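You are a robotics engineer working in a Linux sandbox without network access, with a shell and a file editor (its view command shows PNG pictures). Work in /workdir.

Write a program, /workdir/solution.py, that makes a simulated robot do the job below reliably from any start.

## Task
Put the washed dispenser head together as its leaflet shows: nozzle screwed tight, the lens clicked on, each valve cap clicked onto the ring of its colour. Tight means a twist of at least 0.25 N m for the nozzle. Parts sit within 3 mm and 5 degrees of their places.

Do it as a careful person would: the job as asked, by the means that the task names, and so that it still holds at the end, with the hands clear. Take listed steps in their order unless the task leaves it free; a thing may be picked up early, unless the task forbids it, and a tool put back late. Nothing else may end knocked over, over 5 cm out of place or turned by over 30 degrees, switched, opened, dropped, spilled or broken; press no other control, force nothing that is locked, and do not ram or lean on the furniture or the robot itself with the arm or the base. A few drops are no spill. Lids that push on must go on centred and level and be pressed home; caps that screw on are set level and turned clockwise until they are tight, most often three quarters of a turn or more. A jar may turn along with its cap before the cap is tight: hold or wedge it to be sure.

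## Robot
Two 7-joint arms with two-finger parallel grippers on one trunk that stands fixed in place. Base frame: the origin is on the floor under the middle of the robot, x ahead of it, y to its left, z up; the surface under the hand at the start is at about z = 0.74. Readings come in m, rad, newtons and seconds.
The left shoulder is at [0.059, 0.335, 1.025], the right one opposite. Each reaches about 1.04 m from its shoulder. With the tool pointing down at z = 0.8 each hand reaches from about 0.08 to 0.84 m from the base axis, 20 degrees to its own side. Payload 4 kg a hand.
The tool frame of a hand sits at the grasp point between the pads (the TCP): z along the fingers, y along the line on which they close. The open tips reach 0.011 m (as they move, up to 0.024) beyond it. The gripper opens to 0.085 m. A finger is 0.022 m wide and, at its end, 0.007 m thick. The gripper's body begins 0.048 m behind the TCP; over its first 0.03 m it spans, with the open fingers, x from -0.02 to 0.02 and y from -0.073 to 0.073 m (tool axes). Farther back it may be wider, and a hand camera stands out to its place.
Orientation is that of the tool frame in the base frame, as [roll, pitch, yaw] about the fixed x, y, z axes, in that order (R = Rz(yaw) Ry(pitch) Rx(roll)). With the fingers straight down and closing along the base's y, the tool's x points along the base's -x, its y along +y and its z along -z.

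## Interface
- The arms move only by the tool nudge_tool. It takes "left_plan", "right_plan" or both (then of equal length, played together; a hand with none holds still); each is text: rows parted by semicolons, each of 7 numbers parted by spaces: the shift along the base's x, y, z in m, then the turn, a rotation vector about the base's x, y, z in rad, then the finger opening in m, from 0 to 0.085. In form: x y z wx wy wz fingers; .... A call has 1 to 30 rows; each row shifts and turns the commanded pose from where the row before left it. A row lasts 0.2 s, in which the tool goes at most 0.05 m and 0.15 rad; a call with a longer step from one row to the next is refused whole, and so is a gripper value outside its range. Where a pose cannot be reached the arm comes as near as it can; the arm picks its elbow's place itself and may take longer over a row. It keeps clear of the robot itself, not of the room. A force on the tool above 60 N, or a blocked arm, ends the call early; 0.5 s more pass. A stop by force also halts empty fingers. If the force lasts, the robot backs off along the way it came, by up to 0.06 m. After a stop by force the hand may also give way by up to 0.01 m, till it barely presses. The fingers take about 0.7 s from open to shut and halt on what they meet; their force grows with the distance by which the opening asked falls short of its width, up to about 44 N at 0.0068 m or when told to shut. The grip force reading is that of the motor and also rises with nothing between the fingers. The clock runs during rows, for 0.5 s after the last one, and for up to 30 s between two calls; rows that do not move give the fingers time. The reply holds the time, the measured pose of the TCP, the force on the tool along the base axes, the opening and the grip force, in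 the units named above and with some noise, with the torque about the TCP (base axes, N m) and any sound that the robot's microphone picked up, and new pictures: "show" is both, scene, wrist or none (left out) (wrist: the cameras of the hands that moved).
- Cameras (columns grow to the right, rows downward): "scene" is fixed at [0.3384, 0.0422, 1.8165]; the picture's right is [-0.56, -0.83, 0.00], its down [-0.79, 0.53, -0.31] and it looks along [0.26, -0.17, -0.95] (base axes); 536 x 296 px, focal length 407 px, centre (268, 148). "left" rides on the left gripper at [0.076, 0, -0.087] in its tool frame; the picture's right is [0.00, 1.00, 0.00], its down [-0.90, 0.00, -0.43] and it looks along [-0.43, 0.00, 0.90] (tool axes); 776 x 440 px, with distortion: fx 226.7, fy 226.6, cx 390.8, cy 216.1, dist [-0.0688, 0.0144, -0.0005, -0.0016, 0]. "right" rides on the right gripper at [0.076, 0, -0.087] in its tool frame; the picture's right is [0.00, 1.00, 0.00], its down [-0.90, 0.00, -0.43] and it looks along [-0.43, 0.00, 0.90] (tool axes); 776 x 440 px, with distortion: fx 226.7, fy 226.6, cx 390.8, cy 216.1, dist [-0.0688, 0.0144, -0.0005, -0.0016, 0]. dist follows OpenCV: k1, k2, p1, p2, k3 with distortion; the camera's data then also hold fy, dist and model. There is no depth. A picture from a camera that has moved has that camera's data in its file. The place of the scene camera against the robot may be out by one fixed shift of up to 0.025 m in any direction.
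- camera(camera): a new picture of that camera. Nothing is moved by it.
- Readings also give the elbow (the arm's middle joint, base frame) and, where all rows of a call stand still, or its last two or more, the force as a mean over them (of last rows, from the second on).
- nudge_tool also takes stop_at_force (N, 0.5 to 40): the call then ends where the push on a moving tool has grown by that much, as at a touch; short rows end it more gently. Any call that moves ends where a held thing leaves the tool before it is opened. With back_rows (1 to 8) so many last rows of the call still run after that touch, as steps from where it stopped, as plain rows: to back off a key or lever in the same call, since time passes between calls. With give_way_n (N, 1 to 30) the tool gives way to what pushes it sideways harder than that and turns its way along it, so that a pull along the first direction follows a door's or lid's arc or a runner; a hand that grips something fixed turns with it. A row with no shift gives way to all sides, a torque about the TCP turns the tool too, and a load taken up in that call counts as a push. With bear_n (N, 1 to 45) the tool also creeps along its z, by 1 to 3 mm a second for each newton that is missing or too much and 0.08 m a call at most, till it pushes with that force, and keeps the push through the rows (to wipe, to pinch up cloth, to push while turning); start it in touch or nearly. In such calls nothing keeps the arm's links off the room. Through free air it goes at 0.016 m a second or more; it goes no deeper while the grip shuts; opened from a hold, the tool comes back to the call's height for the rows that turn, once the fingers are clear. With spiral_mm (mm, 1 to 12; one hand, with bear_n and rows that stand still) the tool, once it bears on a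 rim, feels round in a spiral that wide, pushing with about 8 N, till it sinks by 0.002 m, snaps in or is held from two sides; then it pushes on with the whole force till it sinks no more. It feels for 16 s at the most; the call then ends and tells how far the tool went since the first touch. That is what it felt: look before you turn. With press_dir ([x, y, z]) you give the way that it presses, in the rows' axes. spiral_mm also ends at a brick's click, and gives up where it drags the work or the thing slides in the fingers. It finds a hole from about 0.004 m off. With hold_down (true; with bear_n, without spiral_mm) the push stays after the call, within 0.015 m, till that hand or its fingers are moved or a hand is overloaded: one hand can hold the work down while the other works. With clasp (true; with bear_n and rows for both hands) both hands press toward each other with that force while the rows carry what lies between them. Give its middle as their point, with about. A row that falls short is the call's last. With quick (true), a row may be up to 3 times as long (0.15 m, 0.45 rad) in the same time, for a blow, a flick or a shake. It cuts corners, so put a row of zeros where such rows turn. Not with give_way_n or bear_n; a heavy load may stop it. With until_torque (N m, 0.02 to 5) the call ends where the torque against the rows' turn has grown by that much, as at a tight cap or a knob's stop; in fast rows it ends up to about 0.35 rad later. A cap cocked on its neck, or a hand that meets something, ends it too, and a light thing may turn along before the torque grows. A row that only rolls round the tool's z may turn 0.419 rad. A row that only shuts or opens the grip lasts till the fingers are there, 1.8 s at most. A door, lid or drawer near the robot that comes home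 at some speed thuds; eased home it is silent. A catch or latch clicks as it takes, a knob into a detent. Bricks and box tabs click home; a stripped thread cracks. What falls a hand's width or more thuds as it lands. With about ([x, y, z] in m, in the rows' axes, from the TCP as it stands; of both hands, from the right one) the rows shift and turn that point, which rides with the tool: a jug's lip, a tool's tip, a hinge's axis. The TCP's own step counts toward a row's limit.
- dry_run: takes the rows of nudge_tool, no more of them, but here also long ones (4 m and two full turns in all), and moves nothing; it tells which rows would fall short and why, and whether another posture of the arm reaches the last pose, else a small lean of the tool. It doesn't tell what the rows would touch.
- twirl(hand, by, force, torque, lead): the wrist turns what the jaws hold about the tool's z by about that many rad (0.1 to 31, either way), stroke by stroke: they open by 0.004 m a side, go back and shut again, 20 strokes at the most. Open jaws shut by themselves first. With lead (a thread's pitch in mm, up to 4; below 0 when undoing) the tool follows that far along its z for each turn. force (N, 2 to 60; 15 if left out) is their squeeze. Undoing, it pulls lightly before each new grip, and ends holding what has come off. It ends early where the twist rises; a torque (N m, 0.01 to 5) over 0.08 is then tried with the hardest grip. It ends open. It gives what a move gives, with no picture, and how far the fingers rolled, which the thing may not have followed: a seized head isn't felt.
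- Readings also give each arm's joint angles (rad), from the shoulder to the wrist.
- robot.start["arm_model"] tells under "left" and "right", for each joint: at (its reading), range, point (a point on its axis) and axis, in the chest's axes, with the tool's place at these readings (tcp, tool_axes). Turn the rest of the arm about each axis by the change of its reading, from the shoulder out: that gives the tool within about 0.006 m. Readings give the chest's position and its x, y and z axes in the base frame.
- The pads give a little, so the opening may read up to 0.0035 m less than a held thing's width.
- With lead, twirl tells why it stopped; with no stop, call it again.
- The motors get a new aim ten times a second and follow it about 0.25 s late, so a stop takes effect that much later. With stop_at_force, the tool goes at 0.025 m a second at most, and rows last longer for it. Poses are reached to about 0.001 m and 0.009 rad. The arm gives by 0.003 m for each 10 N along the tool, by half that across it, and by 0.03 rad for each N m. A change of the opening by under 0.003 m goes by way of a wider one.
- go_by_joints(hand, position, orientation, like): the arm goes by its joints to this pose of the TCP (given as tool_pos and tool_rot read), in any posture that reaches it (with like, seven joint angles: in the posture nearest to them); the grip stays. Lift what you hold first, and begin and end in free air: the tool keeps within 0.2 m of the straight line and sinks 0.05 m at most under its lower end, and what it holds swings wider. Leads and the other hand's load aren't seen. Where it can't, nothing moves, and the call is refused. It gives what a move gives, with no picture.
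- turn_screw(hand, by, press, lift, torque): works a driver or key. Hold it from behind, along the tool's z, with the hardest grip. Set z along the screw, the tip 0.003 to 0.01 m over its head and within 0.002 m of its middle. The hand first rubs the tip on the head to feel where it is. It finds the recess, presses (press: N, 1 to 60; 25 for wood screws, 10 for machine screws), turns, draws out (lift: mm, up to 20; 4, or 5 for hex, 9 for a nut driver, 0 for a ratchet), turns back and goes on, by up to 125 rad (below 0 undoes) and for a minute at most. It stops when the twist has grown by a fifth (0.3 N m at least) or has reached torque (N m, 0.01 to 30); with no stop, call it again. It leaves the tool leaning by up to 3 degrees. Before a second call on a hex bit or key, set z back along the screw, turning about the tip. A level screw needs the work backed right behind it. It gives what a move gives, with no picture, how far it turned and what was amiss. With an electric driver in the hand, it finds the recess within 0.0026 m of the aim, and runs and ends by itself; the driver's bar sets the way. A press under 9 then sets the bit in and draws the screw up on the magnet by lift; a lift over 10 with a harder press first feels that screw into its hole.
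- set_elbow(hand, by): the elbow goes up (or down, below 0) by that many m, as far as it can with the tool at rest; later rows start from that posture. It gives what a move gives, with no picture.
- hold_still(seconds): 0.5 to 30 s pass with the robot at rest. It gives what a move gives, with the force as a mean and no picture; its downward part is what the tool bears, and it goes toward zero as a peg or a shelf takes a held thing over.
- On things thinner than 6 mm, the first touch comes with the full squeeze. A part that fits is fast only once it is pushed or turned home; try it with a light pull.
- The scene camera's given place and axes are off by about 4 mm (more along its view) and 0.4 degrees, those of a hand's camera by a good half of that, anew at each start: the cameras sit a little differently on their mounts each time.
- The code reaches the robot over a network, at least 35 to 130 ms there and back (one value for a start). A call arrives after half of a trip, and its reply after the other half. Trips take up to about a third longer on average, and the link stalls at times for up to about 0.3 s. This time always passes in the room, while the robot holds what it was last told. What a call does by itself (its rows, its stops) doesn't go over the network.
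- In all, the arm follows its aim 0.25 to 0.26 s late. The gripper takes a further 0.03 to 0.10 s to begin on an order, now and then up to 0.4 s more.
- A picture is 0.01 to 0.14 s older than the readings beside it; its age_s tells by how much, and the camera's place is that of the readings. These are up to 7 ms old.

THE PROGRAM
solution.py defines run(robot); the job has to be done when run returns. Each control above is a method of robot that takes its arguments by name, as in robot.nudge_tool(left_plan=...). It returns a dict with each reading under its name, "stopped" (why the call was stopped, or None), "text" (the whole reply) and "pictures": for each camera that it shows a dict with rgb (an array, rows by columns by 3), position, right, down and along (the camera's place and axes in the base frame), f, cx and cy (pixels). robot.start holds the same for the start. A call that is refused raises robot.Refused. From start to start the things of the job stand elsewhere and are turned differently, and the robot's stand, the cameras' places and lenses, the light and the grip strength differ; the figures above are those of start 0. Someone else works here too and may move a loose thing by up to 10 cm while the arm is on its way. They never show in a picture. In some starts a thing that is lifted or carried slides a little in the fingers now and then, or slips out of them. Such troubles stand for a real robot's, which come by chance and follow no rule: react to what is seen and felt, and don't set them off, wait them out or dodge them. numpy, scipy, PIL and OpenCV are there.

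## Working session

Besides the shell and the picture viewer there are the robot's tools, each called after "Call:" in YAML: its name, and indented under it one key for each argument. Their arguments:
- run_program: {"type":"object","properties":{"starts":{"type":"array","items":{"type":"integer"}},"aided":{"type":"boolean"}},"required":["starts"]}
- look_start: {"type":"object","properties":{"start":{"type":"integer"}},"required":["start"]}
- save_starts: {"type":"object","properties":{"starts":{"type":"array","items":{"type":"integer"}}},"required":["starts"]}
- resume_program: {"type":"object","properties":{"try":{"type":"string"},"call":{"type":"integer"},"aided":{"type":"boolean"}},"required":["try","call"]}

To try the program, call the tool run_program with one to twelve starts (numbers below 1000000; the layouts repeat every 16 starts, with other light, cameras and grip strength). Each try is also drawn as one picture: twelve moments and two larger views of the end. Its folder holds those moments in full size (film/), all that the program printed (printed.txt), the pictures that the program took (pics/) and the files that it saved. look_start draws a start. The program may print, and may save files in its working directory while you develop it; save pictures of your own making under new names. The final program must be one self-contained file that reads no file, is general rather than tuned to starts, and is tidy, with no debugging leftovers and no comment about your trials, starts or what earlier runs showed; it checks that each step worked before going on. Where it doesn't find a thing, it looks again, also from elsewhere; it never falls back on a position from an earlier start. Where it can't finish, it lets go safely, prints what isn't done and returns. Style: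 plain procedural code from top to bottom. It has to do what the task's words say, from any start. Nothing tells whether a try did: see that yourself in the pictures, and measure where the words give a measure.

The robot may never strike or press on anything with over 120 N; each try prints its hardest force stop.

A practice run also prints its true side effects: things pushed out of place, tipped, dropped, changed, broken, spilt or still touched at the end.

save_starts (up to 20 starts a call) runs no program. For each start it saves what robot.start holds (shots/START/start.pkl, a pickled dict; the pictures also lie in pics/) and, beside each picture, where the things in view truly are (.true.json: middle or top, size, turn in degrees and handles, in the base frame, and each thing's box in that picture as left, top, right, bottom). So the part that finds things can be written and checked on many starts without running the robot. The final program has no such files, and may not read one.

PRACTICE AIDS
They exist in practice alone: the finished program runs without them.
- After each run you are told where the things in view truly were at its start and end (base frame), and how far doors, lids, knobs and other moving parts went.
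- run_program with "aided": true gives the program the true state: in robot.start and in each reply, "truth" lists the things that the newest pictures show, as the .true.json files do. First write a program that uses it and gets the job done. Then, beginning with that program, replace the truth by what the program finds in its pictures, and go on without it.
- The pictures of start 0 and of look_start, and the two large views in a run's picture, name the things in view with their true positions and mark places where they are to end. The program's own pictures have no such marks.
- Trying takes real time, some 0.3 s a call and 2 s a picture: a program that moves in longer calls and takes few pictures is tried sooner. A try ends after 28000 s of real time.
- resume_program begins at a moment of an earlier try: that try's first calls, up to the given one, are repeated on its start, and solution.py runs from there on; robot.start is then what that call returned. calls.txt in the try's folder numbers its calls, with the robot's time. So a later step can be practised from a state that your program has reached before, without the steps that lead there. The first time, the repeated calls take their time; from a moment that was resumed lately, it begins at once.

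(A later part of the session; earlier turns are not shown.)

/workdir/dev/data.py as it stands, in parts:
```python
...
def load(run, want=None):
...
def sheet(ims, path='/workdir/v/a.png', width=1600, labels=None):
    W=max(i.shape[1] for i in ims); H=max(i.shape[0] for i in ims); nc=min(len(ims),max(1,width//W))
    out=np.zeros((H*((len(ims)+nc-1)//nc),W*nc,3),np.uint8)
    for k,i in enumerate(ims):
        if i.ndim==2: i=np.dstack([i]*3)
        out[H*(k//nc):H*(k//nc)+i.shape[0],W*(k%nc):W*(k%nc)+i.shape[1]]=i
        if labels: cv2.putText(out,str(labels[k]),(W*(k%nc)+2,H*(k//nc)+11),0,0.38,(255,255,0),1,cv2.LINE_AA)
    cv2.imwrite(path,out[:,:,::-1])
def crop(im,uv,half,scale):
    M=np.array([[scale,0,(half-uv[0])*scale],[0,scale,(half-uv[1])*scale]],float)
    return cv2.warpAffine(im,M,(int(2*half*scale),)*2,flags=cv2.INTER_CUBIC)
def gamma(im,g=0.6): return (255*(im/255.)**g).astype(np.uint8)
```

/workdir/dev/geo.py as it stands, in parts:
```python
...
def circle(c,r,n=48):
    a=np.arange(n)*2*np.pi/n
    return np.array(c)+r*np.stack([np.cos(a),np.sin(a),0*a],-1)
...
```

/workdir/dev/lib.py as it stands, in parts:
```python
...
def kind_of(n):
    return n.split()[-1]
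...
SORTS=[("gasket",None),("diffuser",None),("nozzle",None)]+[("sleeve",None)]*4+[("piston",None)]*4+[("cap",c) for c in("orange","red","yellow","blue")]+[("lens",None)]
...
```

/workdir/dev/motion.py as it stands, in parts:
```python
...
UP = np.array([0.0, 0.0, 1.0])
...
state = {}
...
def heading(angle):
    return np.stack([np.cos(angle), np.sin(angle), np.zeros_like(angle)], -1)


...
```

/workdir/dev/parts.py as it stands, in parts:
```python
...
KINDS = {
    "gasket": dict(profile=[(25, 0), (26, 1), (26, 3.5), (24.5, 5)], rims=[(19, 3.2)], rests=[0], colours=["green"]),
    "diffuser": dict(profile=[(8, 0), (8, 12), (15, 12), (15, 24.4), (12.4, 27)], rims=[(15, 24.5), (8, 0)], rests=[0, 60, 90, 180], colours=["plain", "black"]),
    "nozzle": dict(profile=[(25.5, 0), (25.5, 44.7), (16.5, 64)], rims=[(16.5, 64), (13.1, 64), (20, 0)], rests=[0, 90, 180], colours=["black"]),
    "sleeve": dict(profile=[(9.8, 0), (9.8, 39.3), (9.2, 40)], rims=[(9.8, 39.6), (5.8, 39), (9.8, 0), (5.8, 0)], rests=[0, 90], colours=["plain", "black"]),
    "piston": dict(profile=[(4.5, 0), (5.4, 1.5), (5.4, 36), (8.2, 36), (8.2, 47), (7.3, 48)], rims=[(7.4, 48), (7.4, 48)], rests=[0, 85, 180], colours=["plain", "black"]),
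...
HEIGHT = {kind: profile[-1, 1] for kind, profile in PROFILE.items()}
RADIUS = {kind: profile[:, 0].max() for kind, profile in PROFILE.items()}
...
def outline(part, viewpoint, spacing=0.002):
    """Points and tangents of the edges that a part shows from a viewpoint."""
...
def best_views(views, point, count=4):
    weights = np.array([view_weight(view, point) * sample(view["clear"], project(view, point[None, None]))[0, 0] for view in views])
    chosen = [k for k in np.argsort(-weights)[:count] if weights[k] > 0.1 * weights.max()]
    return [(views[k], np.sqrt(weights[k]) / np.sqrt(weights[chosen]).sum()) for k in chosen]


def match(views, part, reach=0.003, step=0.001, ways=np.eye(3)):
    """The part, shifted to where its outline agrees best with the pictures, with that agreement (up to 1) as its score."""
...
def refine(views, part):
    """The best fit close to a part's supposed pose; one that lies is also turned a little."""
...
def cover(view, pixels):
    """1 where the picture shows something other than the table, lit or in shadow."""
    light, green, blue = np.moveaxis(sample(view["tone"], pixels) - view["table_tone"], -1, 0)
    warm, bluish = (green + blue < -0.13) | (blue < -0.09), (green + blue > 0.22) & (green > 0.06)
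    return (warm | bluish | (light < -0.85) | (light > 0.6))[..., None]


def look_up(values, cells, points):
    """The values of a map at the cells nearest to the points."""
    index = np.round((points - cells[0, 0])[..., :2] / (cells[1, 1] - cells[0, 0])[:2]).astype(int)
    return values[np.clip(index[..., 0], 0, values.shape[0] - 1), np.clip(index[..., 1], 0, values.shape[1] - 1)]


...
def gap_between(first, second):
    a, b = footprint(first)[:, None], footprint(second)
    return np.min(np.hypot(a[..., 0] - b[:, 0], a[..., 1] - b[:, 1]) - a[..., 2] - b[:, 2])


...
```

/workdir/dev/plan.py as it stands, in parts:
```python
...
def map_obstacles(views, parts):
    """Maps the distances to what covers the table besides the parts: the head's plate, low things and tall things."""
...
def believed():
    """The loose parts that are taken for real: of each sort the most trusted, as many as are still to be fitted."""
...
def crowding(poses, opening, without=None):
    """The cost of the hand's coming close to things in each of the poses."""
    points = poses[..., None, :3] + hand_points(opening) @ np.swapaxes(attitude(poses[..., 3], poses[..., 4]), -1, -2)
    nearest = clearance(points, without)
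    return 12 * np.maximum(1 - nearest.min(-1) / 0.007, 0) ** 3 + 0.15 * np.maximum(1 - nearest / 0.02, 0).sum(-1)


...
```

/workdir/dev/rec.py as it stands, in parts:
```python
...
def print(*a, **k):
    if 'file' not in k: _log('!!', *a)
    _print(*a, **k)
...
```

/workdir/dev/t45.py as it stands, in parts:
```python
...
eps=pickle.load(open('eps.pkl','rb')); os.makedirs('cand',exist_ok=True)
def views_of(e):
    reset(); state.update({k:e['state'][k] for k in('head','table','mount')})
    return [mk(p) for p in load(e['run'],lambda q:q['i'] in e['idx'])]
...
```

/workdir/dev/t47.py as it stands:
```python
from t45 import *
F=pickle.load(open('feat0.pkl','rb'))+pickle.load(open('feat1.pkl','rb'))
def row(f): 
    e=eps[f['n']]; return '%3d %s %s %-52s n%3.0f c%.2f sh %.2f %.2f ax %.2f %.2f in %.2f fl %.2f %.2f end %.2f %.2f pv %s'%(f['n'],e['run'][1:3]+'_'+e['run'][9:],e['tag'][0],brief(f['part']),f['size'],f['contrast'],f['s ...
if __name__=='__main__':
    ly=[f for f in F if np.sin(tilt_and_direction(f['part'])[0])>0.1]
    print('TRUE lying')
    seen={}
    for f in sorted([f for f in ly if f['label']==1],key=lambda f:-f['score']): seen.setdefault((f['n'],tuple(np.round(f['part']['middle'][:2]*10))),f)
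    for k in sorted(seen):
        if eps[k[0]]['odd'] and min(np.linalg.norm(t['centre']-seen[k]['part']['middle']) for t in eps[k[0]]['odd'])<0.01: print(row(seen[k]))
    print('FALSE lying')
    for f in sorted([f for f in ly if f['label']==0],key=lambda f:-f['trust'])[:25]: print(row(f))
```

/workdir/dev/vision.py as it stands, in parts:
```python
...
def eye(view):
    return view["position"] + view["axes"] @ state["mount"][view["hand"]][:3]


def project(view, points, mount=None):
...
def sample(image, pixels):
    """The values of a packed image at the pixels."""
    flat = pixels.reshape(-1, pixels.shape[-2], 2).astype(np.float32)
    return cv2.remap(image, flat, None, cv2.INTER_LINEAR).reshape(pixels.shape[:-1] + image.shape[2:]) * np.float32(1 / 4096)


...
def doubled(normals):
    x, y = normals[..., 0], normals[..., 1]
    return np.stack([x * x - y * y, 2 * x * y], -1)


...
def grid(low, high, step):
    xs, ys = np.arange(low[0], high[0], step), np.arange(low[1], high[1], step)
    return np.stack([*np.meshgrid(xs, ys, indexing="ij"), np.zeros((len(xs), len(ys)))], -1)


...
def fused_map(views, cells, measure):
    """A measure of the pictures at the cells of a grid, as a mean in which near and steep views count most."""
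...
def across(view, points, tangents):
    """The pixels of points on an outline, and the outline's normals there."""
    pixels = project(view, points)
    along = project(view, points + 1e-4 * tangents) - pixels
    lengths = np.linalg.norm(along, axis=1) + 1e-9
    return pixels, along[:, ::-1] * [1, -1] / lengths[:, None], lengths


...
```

```bash
cd /workdir/dev; cat > t49.py <<'E'
from t46 import *
T=pickle.load(open('true0.pkl','rb'))+pickle.load(open('true1.pkl','rb'))
ims=[]
for n in (12,32,167,113,139,143):
    f=[f for f in T if f['n']==n][0]; V=views_of(eps[n]); p=f['part']
    for v,w in best_views(V,p['middle'])[:3]:
        half,scale=30,4.4
        uv=project(v,p['middle'][None])[0]; im=gamma(crop(v['p']['rgb'],uv,half,scale),0.8); raw=im.copy()
        pts,tan=outline(p,eye(v)); px,nr,_=across(v,pts,tan); a=(sample(v['edges'],px[None])[0]*doubled(nr)).sum(1)
        for q,x in zip((px-uv+half)*scale,a): cv2.circle(im,(int(q[0]*16),int(q[1]*16)),26,(0,255,0) if x>0.5 else (255,255,0) if x>0.2 else (255,0,0),-1,cv2.LINE_AA,4)
        ims+=[raw,im]
sheet(ims)
E
OMP_NUM_THREADS=1 python t49.py
```

```text
(no output)
```

View /workdir/v/a.png

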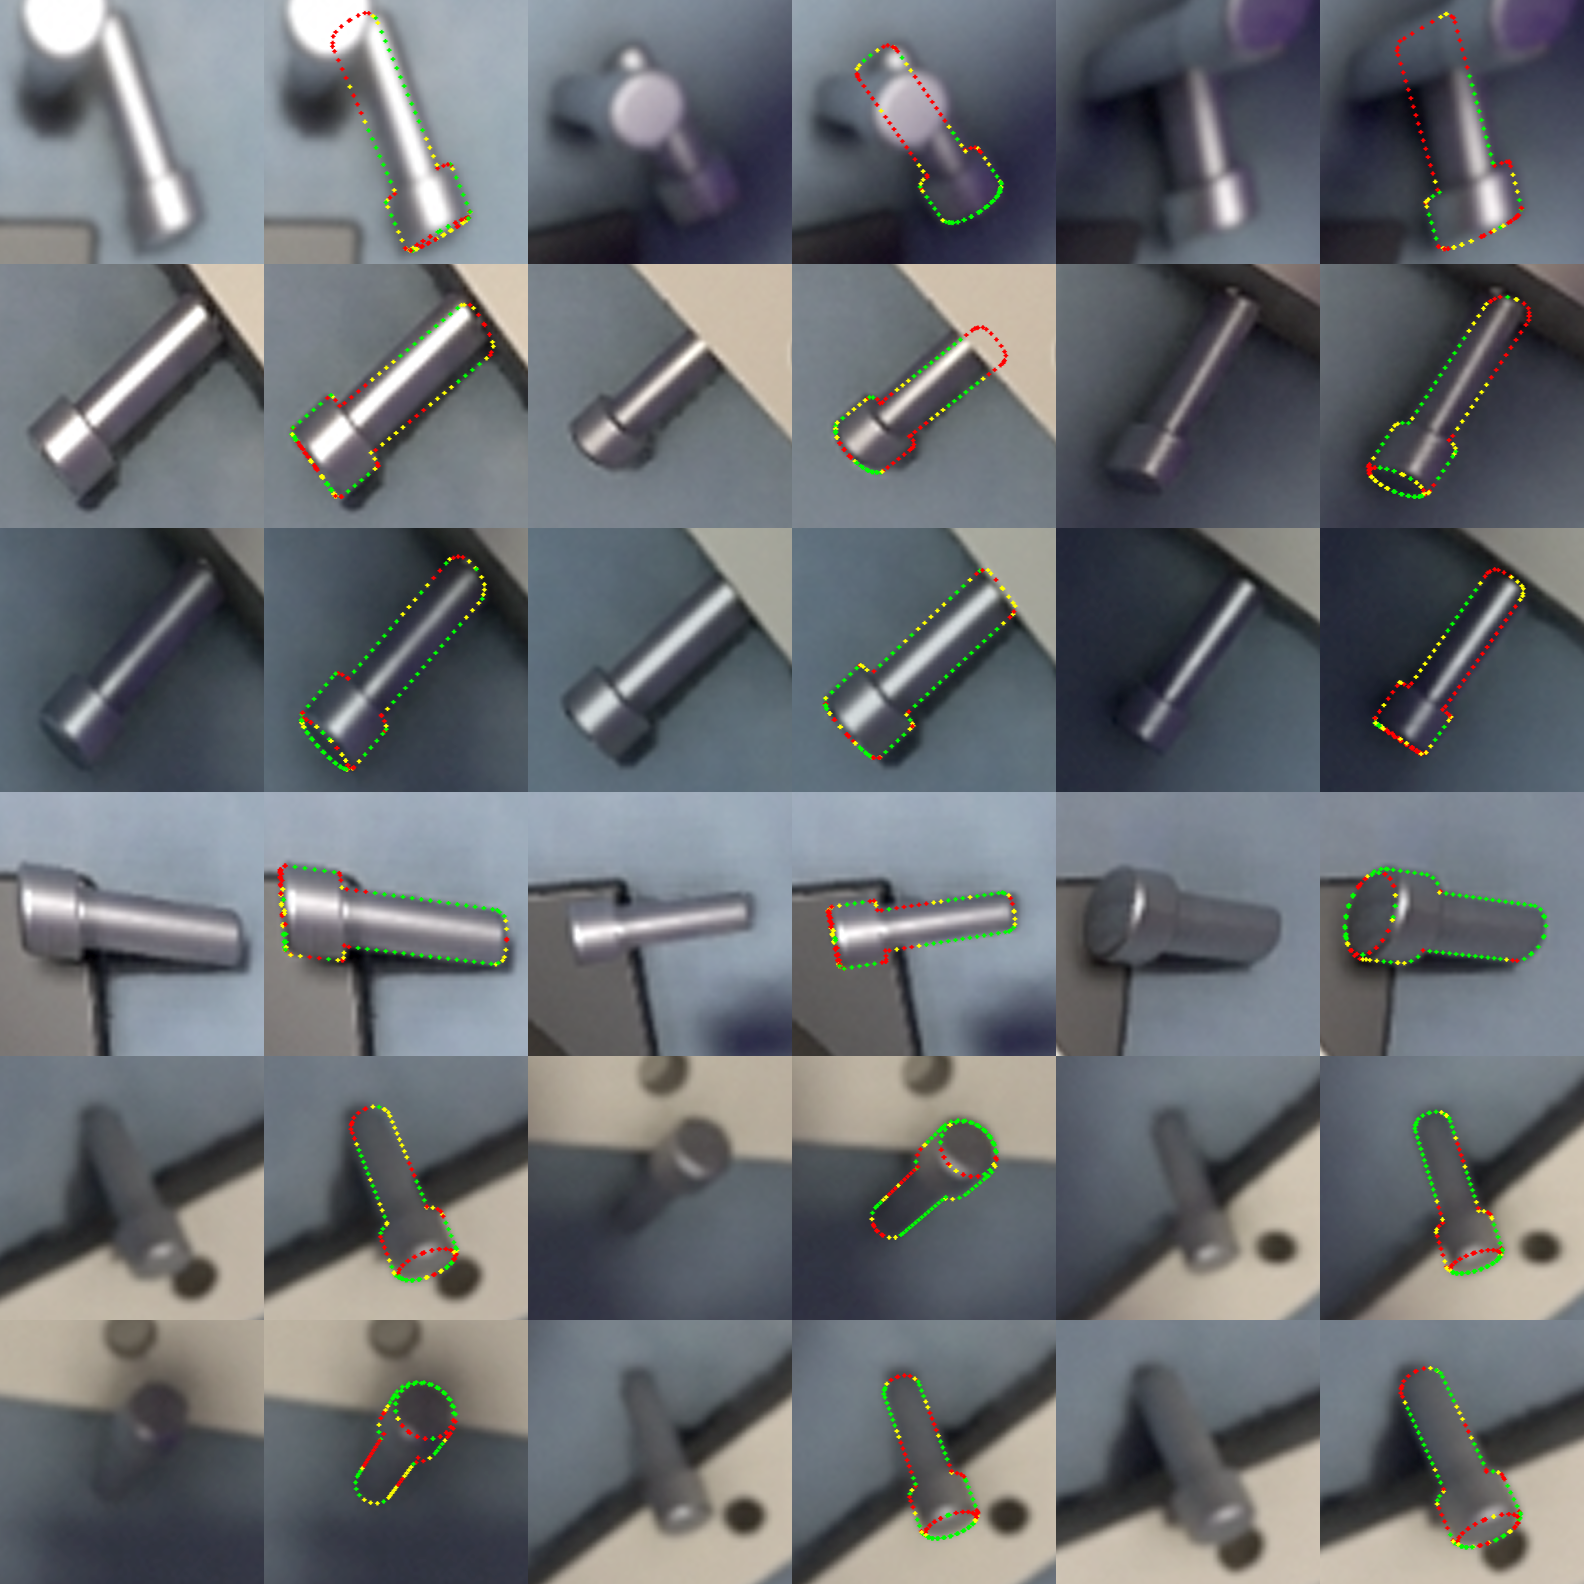

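```bash
cd /workdir/dev; cat > t50.py <<'E'
# per-candidate features with other outlines, for true and false pistons
from t46 import *
import lib
F=pickle.load(open('feat0.pkl','rb'))+pickle.load(open('feat1.pkl','rb'))
T=pickle.load(open('true0.pkl','rb'))+pickle.load(open('true1.pkl','rb'))
def contrast2(views, part):
    flank, total = RADIUS[part["kind"]] + 0.004, 0.0
    line = part["middle"] + np.outer(np.linspace(-0.35, 0.35, 8) * HEIGHT[part["kind"]], part["axis"])
    for view, weight in best_views(views, part["middle"]):
        sideways = np.cross(part["axis"], eye(view) - part["middle"])
        lines = line + np.outer((-flank, flank, -0.003, 0, 0.003), sideways / np.linalg.norm(sideways))[:, None]
        total = total + weight * cover(view, project(view, lines))[..., 0].mean(1)
    return total[2:].max() - 0.7 * total[:2].max() - 0.3 * total[:2].min()
def greyer(views, part):
    flank, total = RADIUS[part["kind"]] + 0.004, 0.0
    line = part["middle"] + np.outer(np.linspace(-0.35, 0.35, 8) * HEIGHT[part["kind"]], part["axis"])
    for view, weight in best_views(views, part["middle"]):
        sideways = np.cross(part["axis"], eye(view) - part["middle"])
        lines = line + np.outer((-flank, flank, -0.003, 0, 0.003), sideways / np.linalg.norm(sideways))[:, None]
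        total = total + weight * np.median(sample(view['tone'],project(view, lines))-view['table_tone'],axis=1)
    return total
G=[f for f in F if f['part']['kind']=='piston' and (f['label']==0 and f['trust']>1.2 or f['label']==1 and f['part']['axis'][2]>0.95)]+T
rims=KINDS['piston']['rims']
out=[]
for n in sorted({f['n'] for f in G})[int(sys.argv[1])::2]:
    V=views_of(eps[n])
    for f in G:
        if f['n']!=n: continue
        p=f['part']; f['c2']=contrast2(V,p); f['tones']=greyer(V,p); f['nv']=1/sum(w*w for _,w in best_views(V,p['middle']))
        for k in (0,1):
            KINDS['piston']['rims']=rims[:k]; q=refine(V,p); f['s%d'%k]=(q['score'],q['size'])
        KINDS['piston']['rims']=rims
        out.append(f)
pickle.dump(out,open(f'g{sys.argv[1]}.pkl','wb'))
E
export OMP_NUM_THREADS=1; (python t50.py 0 > c0.log 2>&1 &) ; time python t50.py 1 ; while pgrep -f t50.py >/dev/null; do sleep 3; done; cat c0.log
cat > t51.py <<'E'
from t45 import *
G=pickle.load(open('g0.pkl','rb'))+pickle.load(open('g1.pkl','rb'))
st=lambda f:abs(f['part']['axis'][2])>0.95
def stats(name,fn):
    s=''
    for stand in (0,1):
        a=np.array([fn(f) for f in G if st(f)==stand and f['label']==1]); b=np.array([fn(f) for f in G if st(f)==stand and f['label']==0])
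        s+=' | T%d %s F%d %s auc %.3f'%(len(a),np.percentile(a,[0,10,50]).round(2),len(b),np.percentile(b,[50,90,99,100]).round(2),(a[:,None]>b).mean())
    print(name,s)
ev=lambda s,n,o=0.2:(s-o)*np.sqrt(n)
if __name__=='__main__':
  stats('score2',lambda f:f['score']); stats('score1',lambda f:f['s1'][0]); stats('score0',lambda f:f['s0'][0])
  stats('trust ',lambda f:f['trust']); stats('c     ',lambda f:f['contrast']); stats('c2    ',lambda f:f['c2']); stats('nv    ',lambda f:f['nv'])
  for k in('s1','s0'):
    stats(k+'+2c2',lambda f:ev(*f[k])+2*f['c2'])
    stats(k+'nv+2c2',lambda f:ev(*f[k])*np.sqrt(f['nv']/4)+2*f['c2'])
    stats(k+'nv+c2',lambda f:ev(*f[k])*np.sqrt(f['nv']/4)+f['c2'])
    stats(k+'nv-sh',lambda f:(f[k][0]-0.2-0.5*max(f['ax5'],f['ax1']))*np.sqrt(f[k][1]*f['nv']/4)+f['c2'])
  stats('warm',lambda f:-(f['tones'][2:,1:].sum(1).mean()))
  stats('warmd',lambda f:-(f['tones'][2:,1:].sum(1).mean())+f['tones'][:2,1:].sum(1).mean())
  stats('warmd2',lambda f:-(f['tones'][2:,1:].sum(1).mean())+f['tones'][:2,1:].sum(1).min())
  stats('green',lambda f:-(f['tones'][2:,1].mean()))
  stats('greend',lambda f:-(f['tones'][2:,1].mean())+f['tones'][:2,1].mean())
  stats('blue',lambda f:-(f['tones'][2:,2].mean()))
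E
python t51.py
```

```text
score2  | T34 [0.3  0.35 0.47] F139 [0.29 0.41 0.47 0.5 ] auc 0.926 | T100 [0.46 0.48 0.53] F49 [0.29 0.34 0.37 0.37] auc 1.000
score1  | T34 [0.29 0.35 0.49] F139 [0.29 0.39 0.48 0.57] auc 0.937 | T100 [0.43 0.47 0.51] F49 [0.31 0.36 0.42 0.44] auc 1.000
score0  | T34 [0.28 0.37 0.5 ] F139 [0.29 0.39 0.49 0.57] auc 0.938 | T100 [0.37 0.44 0.49] F49 [0.31 0.39 0.44 0.44] auc 0.994
trust   | T34 [1.32 2.23 3.49] F139 [1.47 2.13 2.76 3.01] auc 0.961 | T100 [3.2  3.59 4.  ] F49 [1.81 2.29 2.57 2.68] auc 1.000
c       | T34 [-0.25  0.05  0.54] F139 [0.34 0.58 0.83 0.9 ] auc 0.739 | T100 [0.5 0.5 0.5] F49 [0.5 0.5 0.5 0.5] auc 0.000
c2      | T34 [-0.02  0.15  0.54] F139 [0.3  0.54 0.67 0.69] auc 0.748 | T100 [-0.01  0.09  0.29] F49 [-0.18  0.18  0.92  1.  ] auc 0.903
nv      | T34 [2.91 2.94 3.95] F139 [2.   3.89 3.96 3.97] auc 0.910 | T100 [1.   3.56 3.84] F49 [1.   2.65 3.9  3.9 ] auc 0.950
s1+2c2  | T34 [1.53 2.33 3.42] F139 [1.39 2.09 3.15 3.33] auc 0.966 | T100 [2.08 2.56 3.07] F49 [-0.02  0.99  2.62  2.81] auc 0.994
s1nv+2c2  | T34 [1.52 2.19 3.33] F139 [1.22 1.74 3.13 3.31] auc 0.978 | T100 [1.77 2.47 2.99] F49 [-0.3   0.56  2.23  2.41] auc 0.998
s1nv+c2  | T34 [1.1  1.82 2.95] F139 [0.87 1.3  2.54 2.63] auc 0.981 | T100 [1.71 2.26 2.71] F49 [0.03 0.49 1.31 1.41] auc 1.000
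s1nv-sh  | T34 [0.79 1.62 2.62] F139 [0.5  0.84 1.93 2.16] auc 0.988 | T100 [1.26 1.93 2.28] F49 [-0.31  0.08  0.77  0.91] auc 1.000
s0+2c2  | T34 [1.5  2.24 3.43] F139 [1.25 2.14 3.36 3.46] auc 0.959 | T100 [1.59 2.09 2.59] F49 [-0.2   0.79  2.49  2.81] auc 0.982
s0nv+2c2  | T34 [1.4  2.12 3.29] F139 [1.11 1.82 3.33 3.45] auc 0.970 | T100 [1.37 1.99 2.5 ] F49 [-0.45  0.56  2.16  2.41] auc 0.990
s0nv+c2  | T34 [0.97 1.82 2.83] F139 [0.75 1.45 2.71 2.83] auc 0.977 | T100 [1.34 1.82 2.2 ] F49 [-0.1   0.4   1.24  1.41] auc 1.000
s0nv-sh  | T34 [0.69 1.59 2.61] F139 [0.47 0.93 2.19 2.32] auc 0.982 | T100 [1.   1.42 1.87] F49 [-0.37  0.08  0.77  0.91] auc 1.000
warm  | T34 [-0.1   0.05  0.11] F139 [0.04 0.42 0.75 0.76] auc 0.574 | T100 [-0.07 -0.04  0.02] F49 [-0.01  0.19  0.41  0.46] auc 0.589
warmd  | T34 [0.01 0.03 0.11] F139 [0.01 0.21 0.66 0.67] auc 0.727 | T100 [-0.06 -0.04  0.03] F49 [-0.09 -0.01  0.26  0.26] auc 0.876
warmd2  | T34 [-0.07 -0.01  0.1 ] F139 [-0.07  0.13  0.61  0.62] auc 0.836 | T100 [-0.1  -0.05  0.01] F49 [-0.15 -0.02  0.26  0.26] auc 0.902
green  | T34 [0.08 0.09 0.13] F139 [0.09 0.22 0.36 0.37] auc 0.652 | T100 [-0.02 -0.01  0.03] F49 [0.04 0.14 0.34 0.46] auc 0.260
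greend  | T34 [0.02 0.04 0.1 ] F139 [0.03 0.11 0.33 0.33] auc 0.828 | T100 [-0.03 -0.01  0.02] F49 [-0.01  0.04  0.17  0.22] auc 0.688
blue  | T34 [-0.34 -0.12  0.  ] F139 [-0.03  0.21  0.39  0.4 ] auc 0.518 | T100 [-0.13 -0.04 -0.01] F49 [-0.04  0.06  0.16  0.17] auc 0.668
real	0m54.817s
user	0m44.962s
sys	0m5.820s
```

```bash
cd /workdir/dev; cat > t52.py <<'E'
from t51 import *
from t47 import row
first={}
for n,e in enumerate(eps): first.setdefault(e['run'],n)
fn=lambda f:(f['score']-0.2-0.5*max(f['ax5'],f['ax1']))*np.sqrt(f['size']*f['nv']/4)+f['c2']
sel=sorted([f for f in G if not st(f) and f['label']==0],key=lambda f:-fn(f))[:22]+sorted([f for f in G if not st(f) and f['label']==1],key=fn)[:8]
for run in {eps[f['n']]['run'] for f in sel}:
    V=views_of(eps[first[run]])
    for f in sel:
        if eps[f['n']]['run']==run: f['old']=match(V,f['part'],0.002,0.0005)['score']
for f in sel: print('%.2f old %.2f g %.2f b %.2f'%(fn(f),f['old'],*f['tones'][2:,1:].mean(0)),row(f))
E
OMP_NUM_THREADS=1 python t52.py
```

```text
1.84 old 0.24 g -0.34 b -0.36 106 15_71 a piston/pla(663.1 -295.4 747 t85 d-165 s0.40 T3.0)    n 85 c0.58 sh 0.07 0.15 ax 0.06 0.14 in 0.38 fl -0.03 0.09 end -0.14 -0.02 pv 42 46 33 39
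1.81 old 0.22 g -0.16 b -0.07 165 16_75 a piston/pla(783.8 -97.8 761 t40 d-154 s0.43 T2.1)     n 88 c0.01 sh 0.03 0.02 ax 0.05 0.06 in -0.04 fl -0.05 0.07 end -0.11 -0.06 pv 43 53 33 42
1.72 old 0.41 g -0.17 b -0.06 160 16_51 s piston/pla(851.1 82.6 747 t85 d88 s0.41 T1.5)        n 79 c-0.20 sh 0.12 0.08 ax 0.02 0.05 in 0.25 fl 0.09 0.31 end -0.20 0.26 pv 37 46 33 52
1.60 old 0.32 g -0.15 b -0.14 147 16_32 s piston/pla(806.8 96.4 747 t85 d84 s0.35 T2.3)        n 85 c0.46 sh 0.03 0.08 ax 0.03 0.05 in 0.22 fl -0.04 0.29 end -0.18 0.32 pv 39 44 28 19
1.51 old 0.21 g -0.36 b -0.40 139 16_32 s piston/pla(698.9 -274.1 747 t85 d150 s0.36 T2.7)     n 86 c0.61 sh 0.02 0.15 ax 0.03 0.13 in 0.31 fl 0.09 0.12 end -0.17 -0.11 pv 43 32 32 35
1.14 old 0.22 g -0.35 b -0.35  35 13_43 s piston/pla(582.8 -146.9 747 t85 d27 s0.32 T2.3)      n 87 c0.57 sh -0.02 0.15 ax -0.01 0.14 in 0.32 fl 0.00 0.14 end -0.13 -0.12 pv 38 29 38 26
1.11 old 0.54 g -0.05 b 0.07 130 15_72 s piston/bla(904.2 -619.2 747 t85 d8 s0.50 T2.6)       n 47 c0.27 sh 0.18 0.08 ax 0.02 0.13 in 0.57 fl 0.00 0.11 end 0.59 1.00 pv 50
1.05 old 0.38 g -0.06 b 0.03  41 13_43 s piston/pla(897.0 558.6 747 t85 d-6 s0.47 T2.8)       n 43 c0.51 sh 0.05 0.18 ax 0.17 0.22 in 0.45 fl -0.18 0.38 end 0.44 1.00 pv 52 41
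0.99 old 0.38 g -0.12 b -0.08 103 15_70 s piston/pla(529.3 -639.9 762 t135 d104 s0.38 T2.1)    n 80 c0.24 sh 0.17 0.11 ax 0.17 0.05 in 0.14 fl -0.07 0.33 end -0.23 0.30 pv 51 36 28
0.99 old 0.29 g -0.16 b -0.09 113 15_71 s piston/pla(816.7 -236.2 762 t135 d178 s0.30 T1.4)    n 73 c0.27 sh 0.02 0.05 ax 0.01 0.03 in 0.20 fl -0.03 0.27 end -0.23 0.21 pv 33 27 39 19
0.97 old 0.01 g -0.04 b 0.12 145 16_32 a piston/bla(350.9 -199.8 762 t135 d141 s0.43 T2.3)    n 78 c0.12 sh -0.01 0.03 ax -0.02 0.03 in 0.34 fl -0.14 0.40 end -0.50 -0.40 pv 43
0.95 old 0.36 g -0.13 b 0.10 178 16_79 s piston/pla(837.1 -68.5 761 t40 d-155 s0.36 T1.5)     n 89 c-0.00 sh 0.14 0.05 ax 0.07 0.11 in -0.07 fl 0.08 0.09 end -0.33 0.14 pv 45 48 15 26
0.94 old -0.04 g -0.05 b 0.18  39 13_43 a piston/pla(336.4 142.7 762 t135 d136 s0.45 T2.1)     n 80 c-0.09 sh 0.05 0.00 ax 0.02 0.05 in 0.35 fl -0.14 0.39 end -0.47 -0.46 pv 45
0.93 old 0.29 g -0.18 b -0.07 164 16_75 s piston/pla(777.0 200.8 748 t85 d-178 s0.29 T1.7)     n 85 c0.46 sh 0.07 0.07 ax 0.07 0.07 in 0.18 fl 0.06 0.24 end 0.01 0.15 pv 33 31 24 24
0.92 old 0.34 g -0.06 b 0.16 164 16_75 s piston/pla(375.6 -151.3 762 t135 d-163 s0.33 T2.2)   n 77 c0.53 sh 0.02 0.02 ax 0.03 0.13 in 0.17 fl -0.01 0.04 end -0.21 -0.09 pv 46 2
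0.92 old 0.22 g -0.16 b 0.09  41 13_43 s piston/pla(859.4 557.2 761 t40 d-11 s0.31 T1.4)      n 76 c0.25 sh 0.00 0.13 ax 0.05 0.05 in 0.25 fl 0.16 0.33 end -0.50 0.34 pv 33 23
0.88 old 0.33 g -0.04 b 0.12 103 15_70 s piston/pla(365.4 -161.8 762 t135 d-168 s0.33 T2.1)   n 68 c0.54 sh 0.02 0.02 ax -0.02 0.15 in 0.16 fl 0.03 0.05 end -0.20 -0.13 pv 49 -0 1
0.88 old 0.31 g -0.06 b 0.04  41 13_43 s piston/pla(892.0 558.7 747 t85 d-6 s0.43 T2.4)       n 48 c0.40 sh 0.06 0.34 ax 0.19 0.24 in 0.45 fl -0.11 0.41 end 0.31 0.48 pv 49 36
0.87 old 0.01 g -0.03 b 0.09 113 15_71 s piston/pla(325.5 110.1 762 t135 d119 s0.35 T1.5)     n 63 c0.14 sh -0.00 -0.10 ax -0.09 0.07 in 0.31 fl -0.16 0.34 end -0.37 -0.26 pv 48 0
0.87 old 0.29 g -0.14 b -0.14  79 14_51 a piston/pla(568.7 63.1 748 t85 d-174 s0.33 T1.9)      n 83 c0.34 sh -0.01 0.09 ax 0.01 0.10 in 0.13 fl -0.00 0.04 end -0.17 0.32 pv 34 32
0.87 old 0.32 g -0.15 b -0.14 137 16_32 s piston/pla(807.2 96.5 747 t85 d84 s0.32 T1.7)        n 84 c0.29 sh -0.00 0.15 ax -0.00 0.11 in 0.12 fl 0.09 0.16 end -0.20 0.36 pv 24 31 44 28
0.86 old 0.25 g -0.14 b -0.14  79 14_51 a piston/pla(550.3 43.2 748 t85 d88 s0.36 T2.0)        n 77 c0.30 sh 0.08 0.13 ax 0.08 0.13 in 0.11 fl -0.02 0.11 end -0.15 0.16 pv 35 36
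0.85 old 0.01 g -0.13 b -0.02  12 12_28 a piston/pla(474.1 126.4 748 t85 d28 s0.30 T2.1)       n 81 c0.59 sh 0.04 0.10 ax 0.08 0.09 in 0.20 fl -0.11 -0.08 end -0.28 -0.20 pv 30 36 19
0.88 old -0.02 g -0.09 b -0.04 143 16_32 s piston/pla(656.5 173.8 761 t42 d170 s0.33 T1.3)      n 91 c0.06 sh 0.03 0.07 ax 0.04 0.09 in 0.13 fl -0.08 0.01 end -0.13 -0.11 pv 41 36 30 18
1.60 old 0.33 g -0.14 b 0.03 164 16_75 s piston/pla(549.1 312.0 747 t85 d-21 s0.33 T2.5)      n 86 c0.66 sh 0.02 0.05 ax 0.02 0.04 in 0.32 fl 0.10 0.18 end -0.05 0.05 pv 36 42 21 32
1.63 old -0.02 g -0.08 b -0.03 147 16_32 s piston/pla(656.8 173.4 761 t42 d170 s0.39 T1.8)      n 93 c-0.04 sh 0.03 0.07 ax 0.03 0.06 in 0.11 fl -0.12 -0.00 end -0.13 0.02 pv 49 29 42 33
1.67 old 0.35 g -0.13 b 0.04  32 13_43 s piston/pla(549.8 311.4 747 t85 d-21 s0.35 T2.7)      n 86 c0.66 sh 0.06 0.07 ax 0.05 0.05 in 0.36 fl 0.15 0.17 end -0.07 -0.05 pv 36 34 41 27
1.75 old 0.01 g -0.14 b 0.03  13 12_28 a piston/pla(474.1 127.0 748 t85 d26 s0.38 T2.9)       n 80 c0.62 sh 0.02 0.11 ax 0.03 0.10 in 0.38 fl -0.09 0.06 end -0.22 -0.19 pv 37 31 47 38
1.89 old -0.02 g -0.08 b -0.03 138 16_32 a piston/pla(656.2 172.9 761 t42 d167 s0.44 T2.4)      n 96 c0.05 sh 0.04 0.02 ax 0.03 0.06 in 0.11 fl 0.05 0.14 end -0.21 -0.13 pv 34 51 47
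1.97 old 0.37 g -0.13 b 0.02  74 14_43 s piston/pla(549.3 310.1 747 t85 d-17 s0.37 T3.2)      n 85 c0.82 sh 0.01 0.05 ax 0.02 0.04 in 0.38 fl 0.10 0.16 end -0.10 -0.05 pv 44 33 40 26
```

```bash
cd /workdir/dev; cat > t53.py <<'E'
from t45 import *
ims=[]
for n in (164,137):
    V=views_of(eps[n]); state.update({'to do':list(SORTS)},loose=[],fitted=[],doubts=[],mishaps=[],hand=None,held=None,map=None)
    C,_,_=pickle.load(open(f'cand/{n}.pkl','rb'))
    for p in sorted(C,key=lambda p:-p['trust']):
        if p['trust']>2.8 and all(gap_between(p,o)>-0.004 for o in state['loose']): state['loose'].append(dict(p,colour=p['colour'] if p['kind']=='cap' else None))
    map_obstacles(V,believed())
    cells=grid((0.25,-0.66),(0.94,0.66),0.001)+(state['table']+0.003)*UP
    im=np.clip(fused_map(V,cells,lambda v,px:sample(v['rgb'],px)*64),0,255).astype(np.uint8)
    im=gamma(im,0.7); D=look_up(*state['map'],cells)
    for k,c in enumerate(((255,255,0),(0,255,0),(255,0,0))): im[np.abs(D[...,k]-0.002)<0.0011]=c
    for x,y in ((0.777,0.201),(0.784,-0.098),(0.807,0.096),(0.876,0.2)): cv2.circle(im,(int((y+.66)*1000),int((x-.25)*1000)),5,(255,0,255),1)
    ims.append(np.ascontiguousarray(im[::-1,::-1]))
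    if n==164:
        for pose in ([0.876,0.198,0.887,0.03,-0.45],[0.876,0.198,0.887,3.17,-0.45],[0.876,0.198,0.887,3.17,0]): print(crowding(np.array(pose),0.085))
sheet(ims,width=1400)
E
OMP_NUM_THREADS=1 python t53.py
```

```text
0.0
0.0
0.0
```

View /workdir/v/a.png

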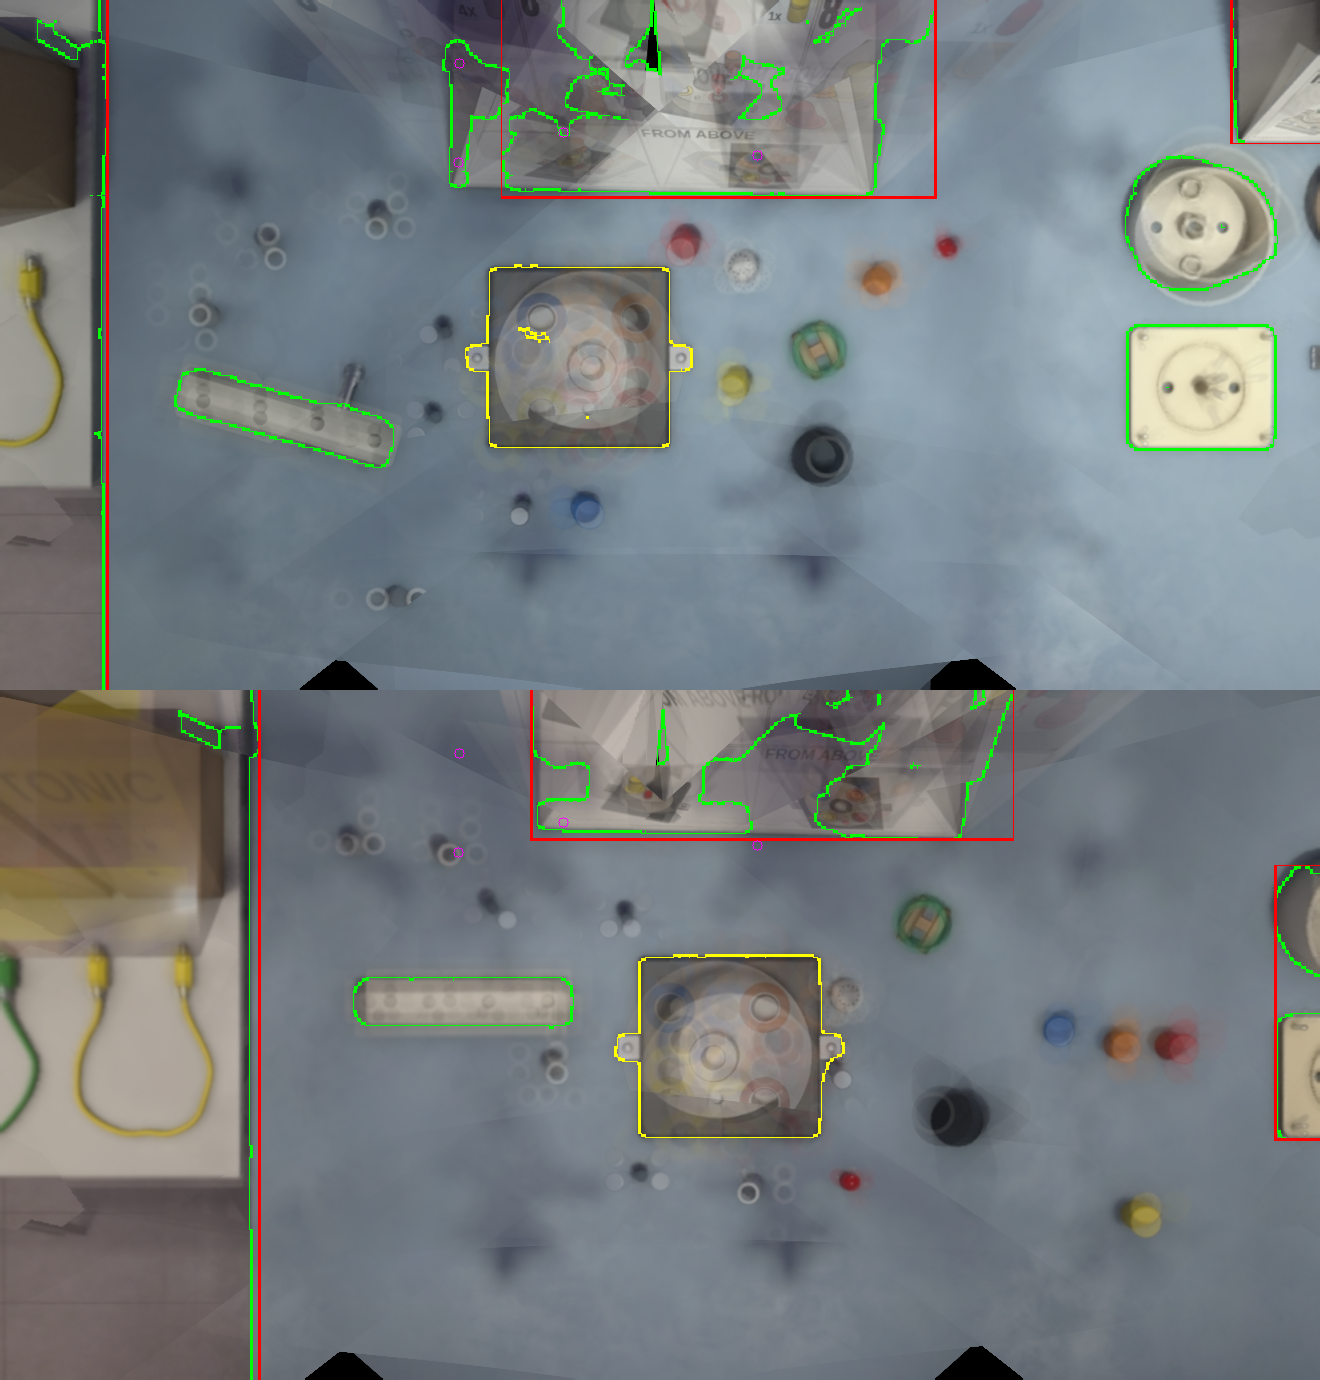

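```bash
cd /workdir/dev; cat > t54.py <<'E'
from t45 import *
out={}
for n,e in enumerate(eps):
    if e['tag']=='survey' and e['t']<30 and e['run']>'014' and int(sys.argv[1])==n%2:
        V=views_of(e)
        cells = grid((0.25, -0.66), (0.94, 0.66), 0.002) + (state["table"] + 0.003) * UP
        parts=[dict(kind=kind_of(t['name']),middle=np.array(t['centre']),axis=UP if t['tilt']<10 else heading(np.radians(-17.))) for t in e['truth']]
        out[e['run']]=dict(share=fused_map(V,cells,cover)[...,0].astype(np.float32),rgb=np.clip(fused_map(V,cells,lambda v,px:sample(v['rgb'],px)*64),0,255).astype(np.uint8),head=state['head'],parts=parts,
           tone=fused_map(V,cells,lambda v,px:sample(v['tone'],px)-v['table_tone']).astype(np.float32))
pickle.dump(out,open(f'maps{sys.argv[1]}.pkl','wb'))
E
export OMP_NUM_THREADS=1; (python t54.py 0 > c0.log 2>&1 &) ; python t54.py 1 ; while pgrep -f t54.py >/dev/null; do sleep 3; done; cat c0.log
cat > t55.py <<'E'
from lib import *
M={**pickle.load(open('maps0.pkl','rb')),**pickle.load(open('maps1.pkl','rb'))}
if __name__=='__main__':
    K=[k for k in sorted(M) if k>'016']
    sheet([np.ascontiguousarray(cv2.resize(cv2.applyColorMap((M[k]['share']*255).astype(np.uint8),cv2.COLORMAP_JET)[::-1,::-1,::-1],None,fx=.8,fy=.8)) for k in K],labels=K)
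E
python t55.py
```

```text
(no output)
```

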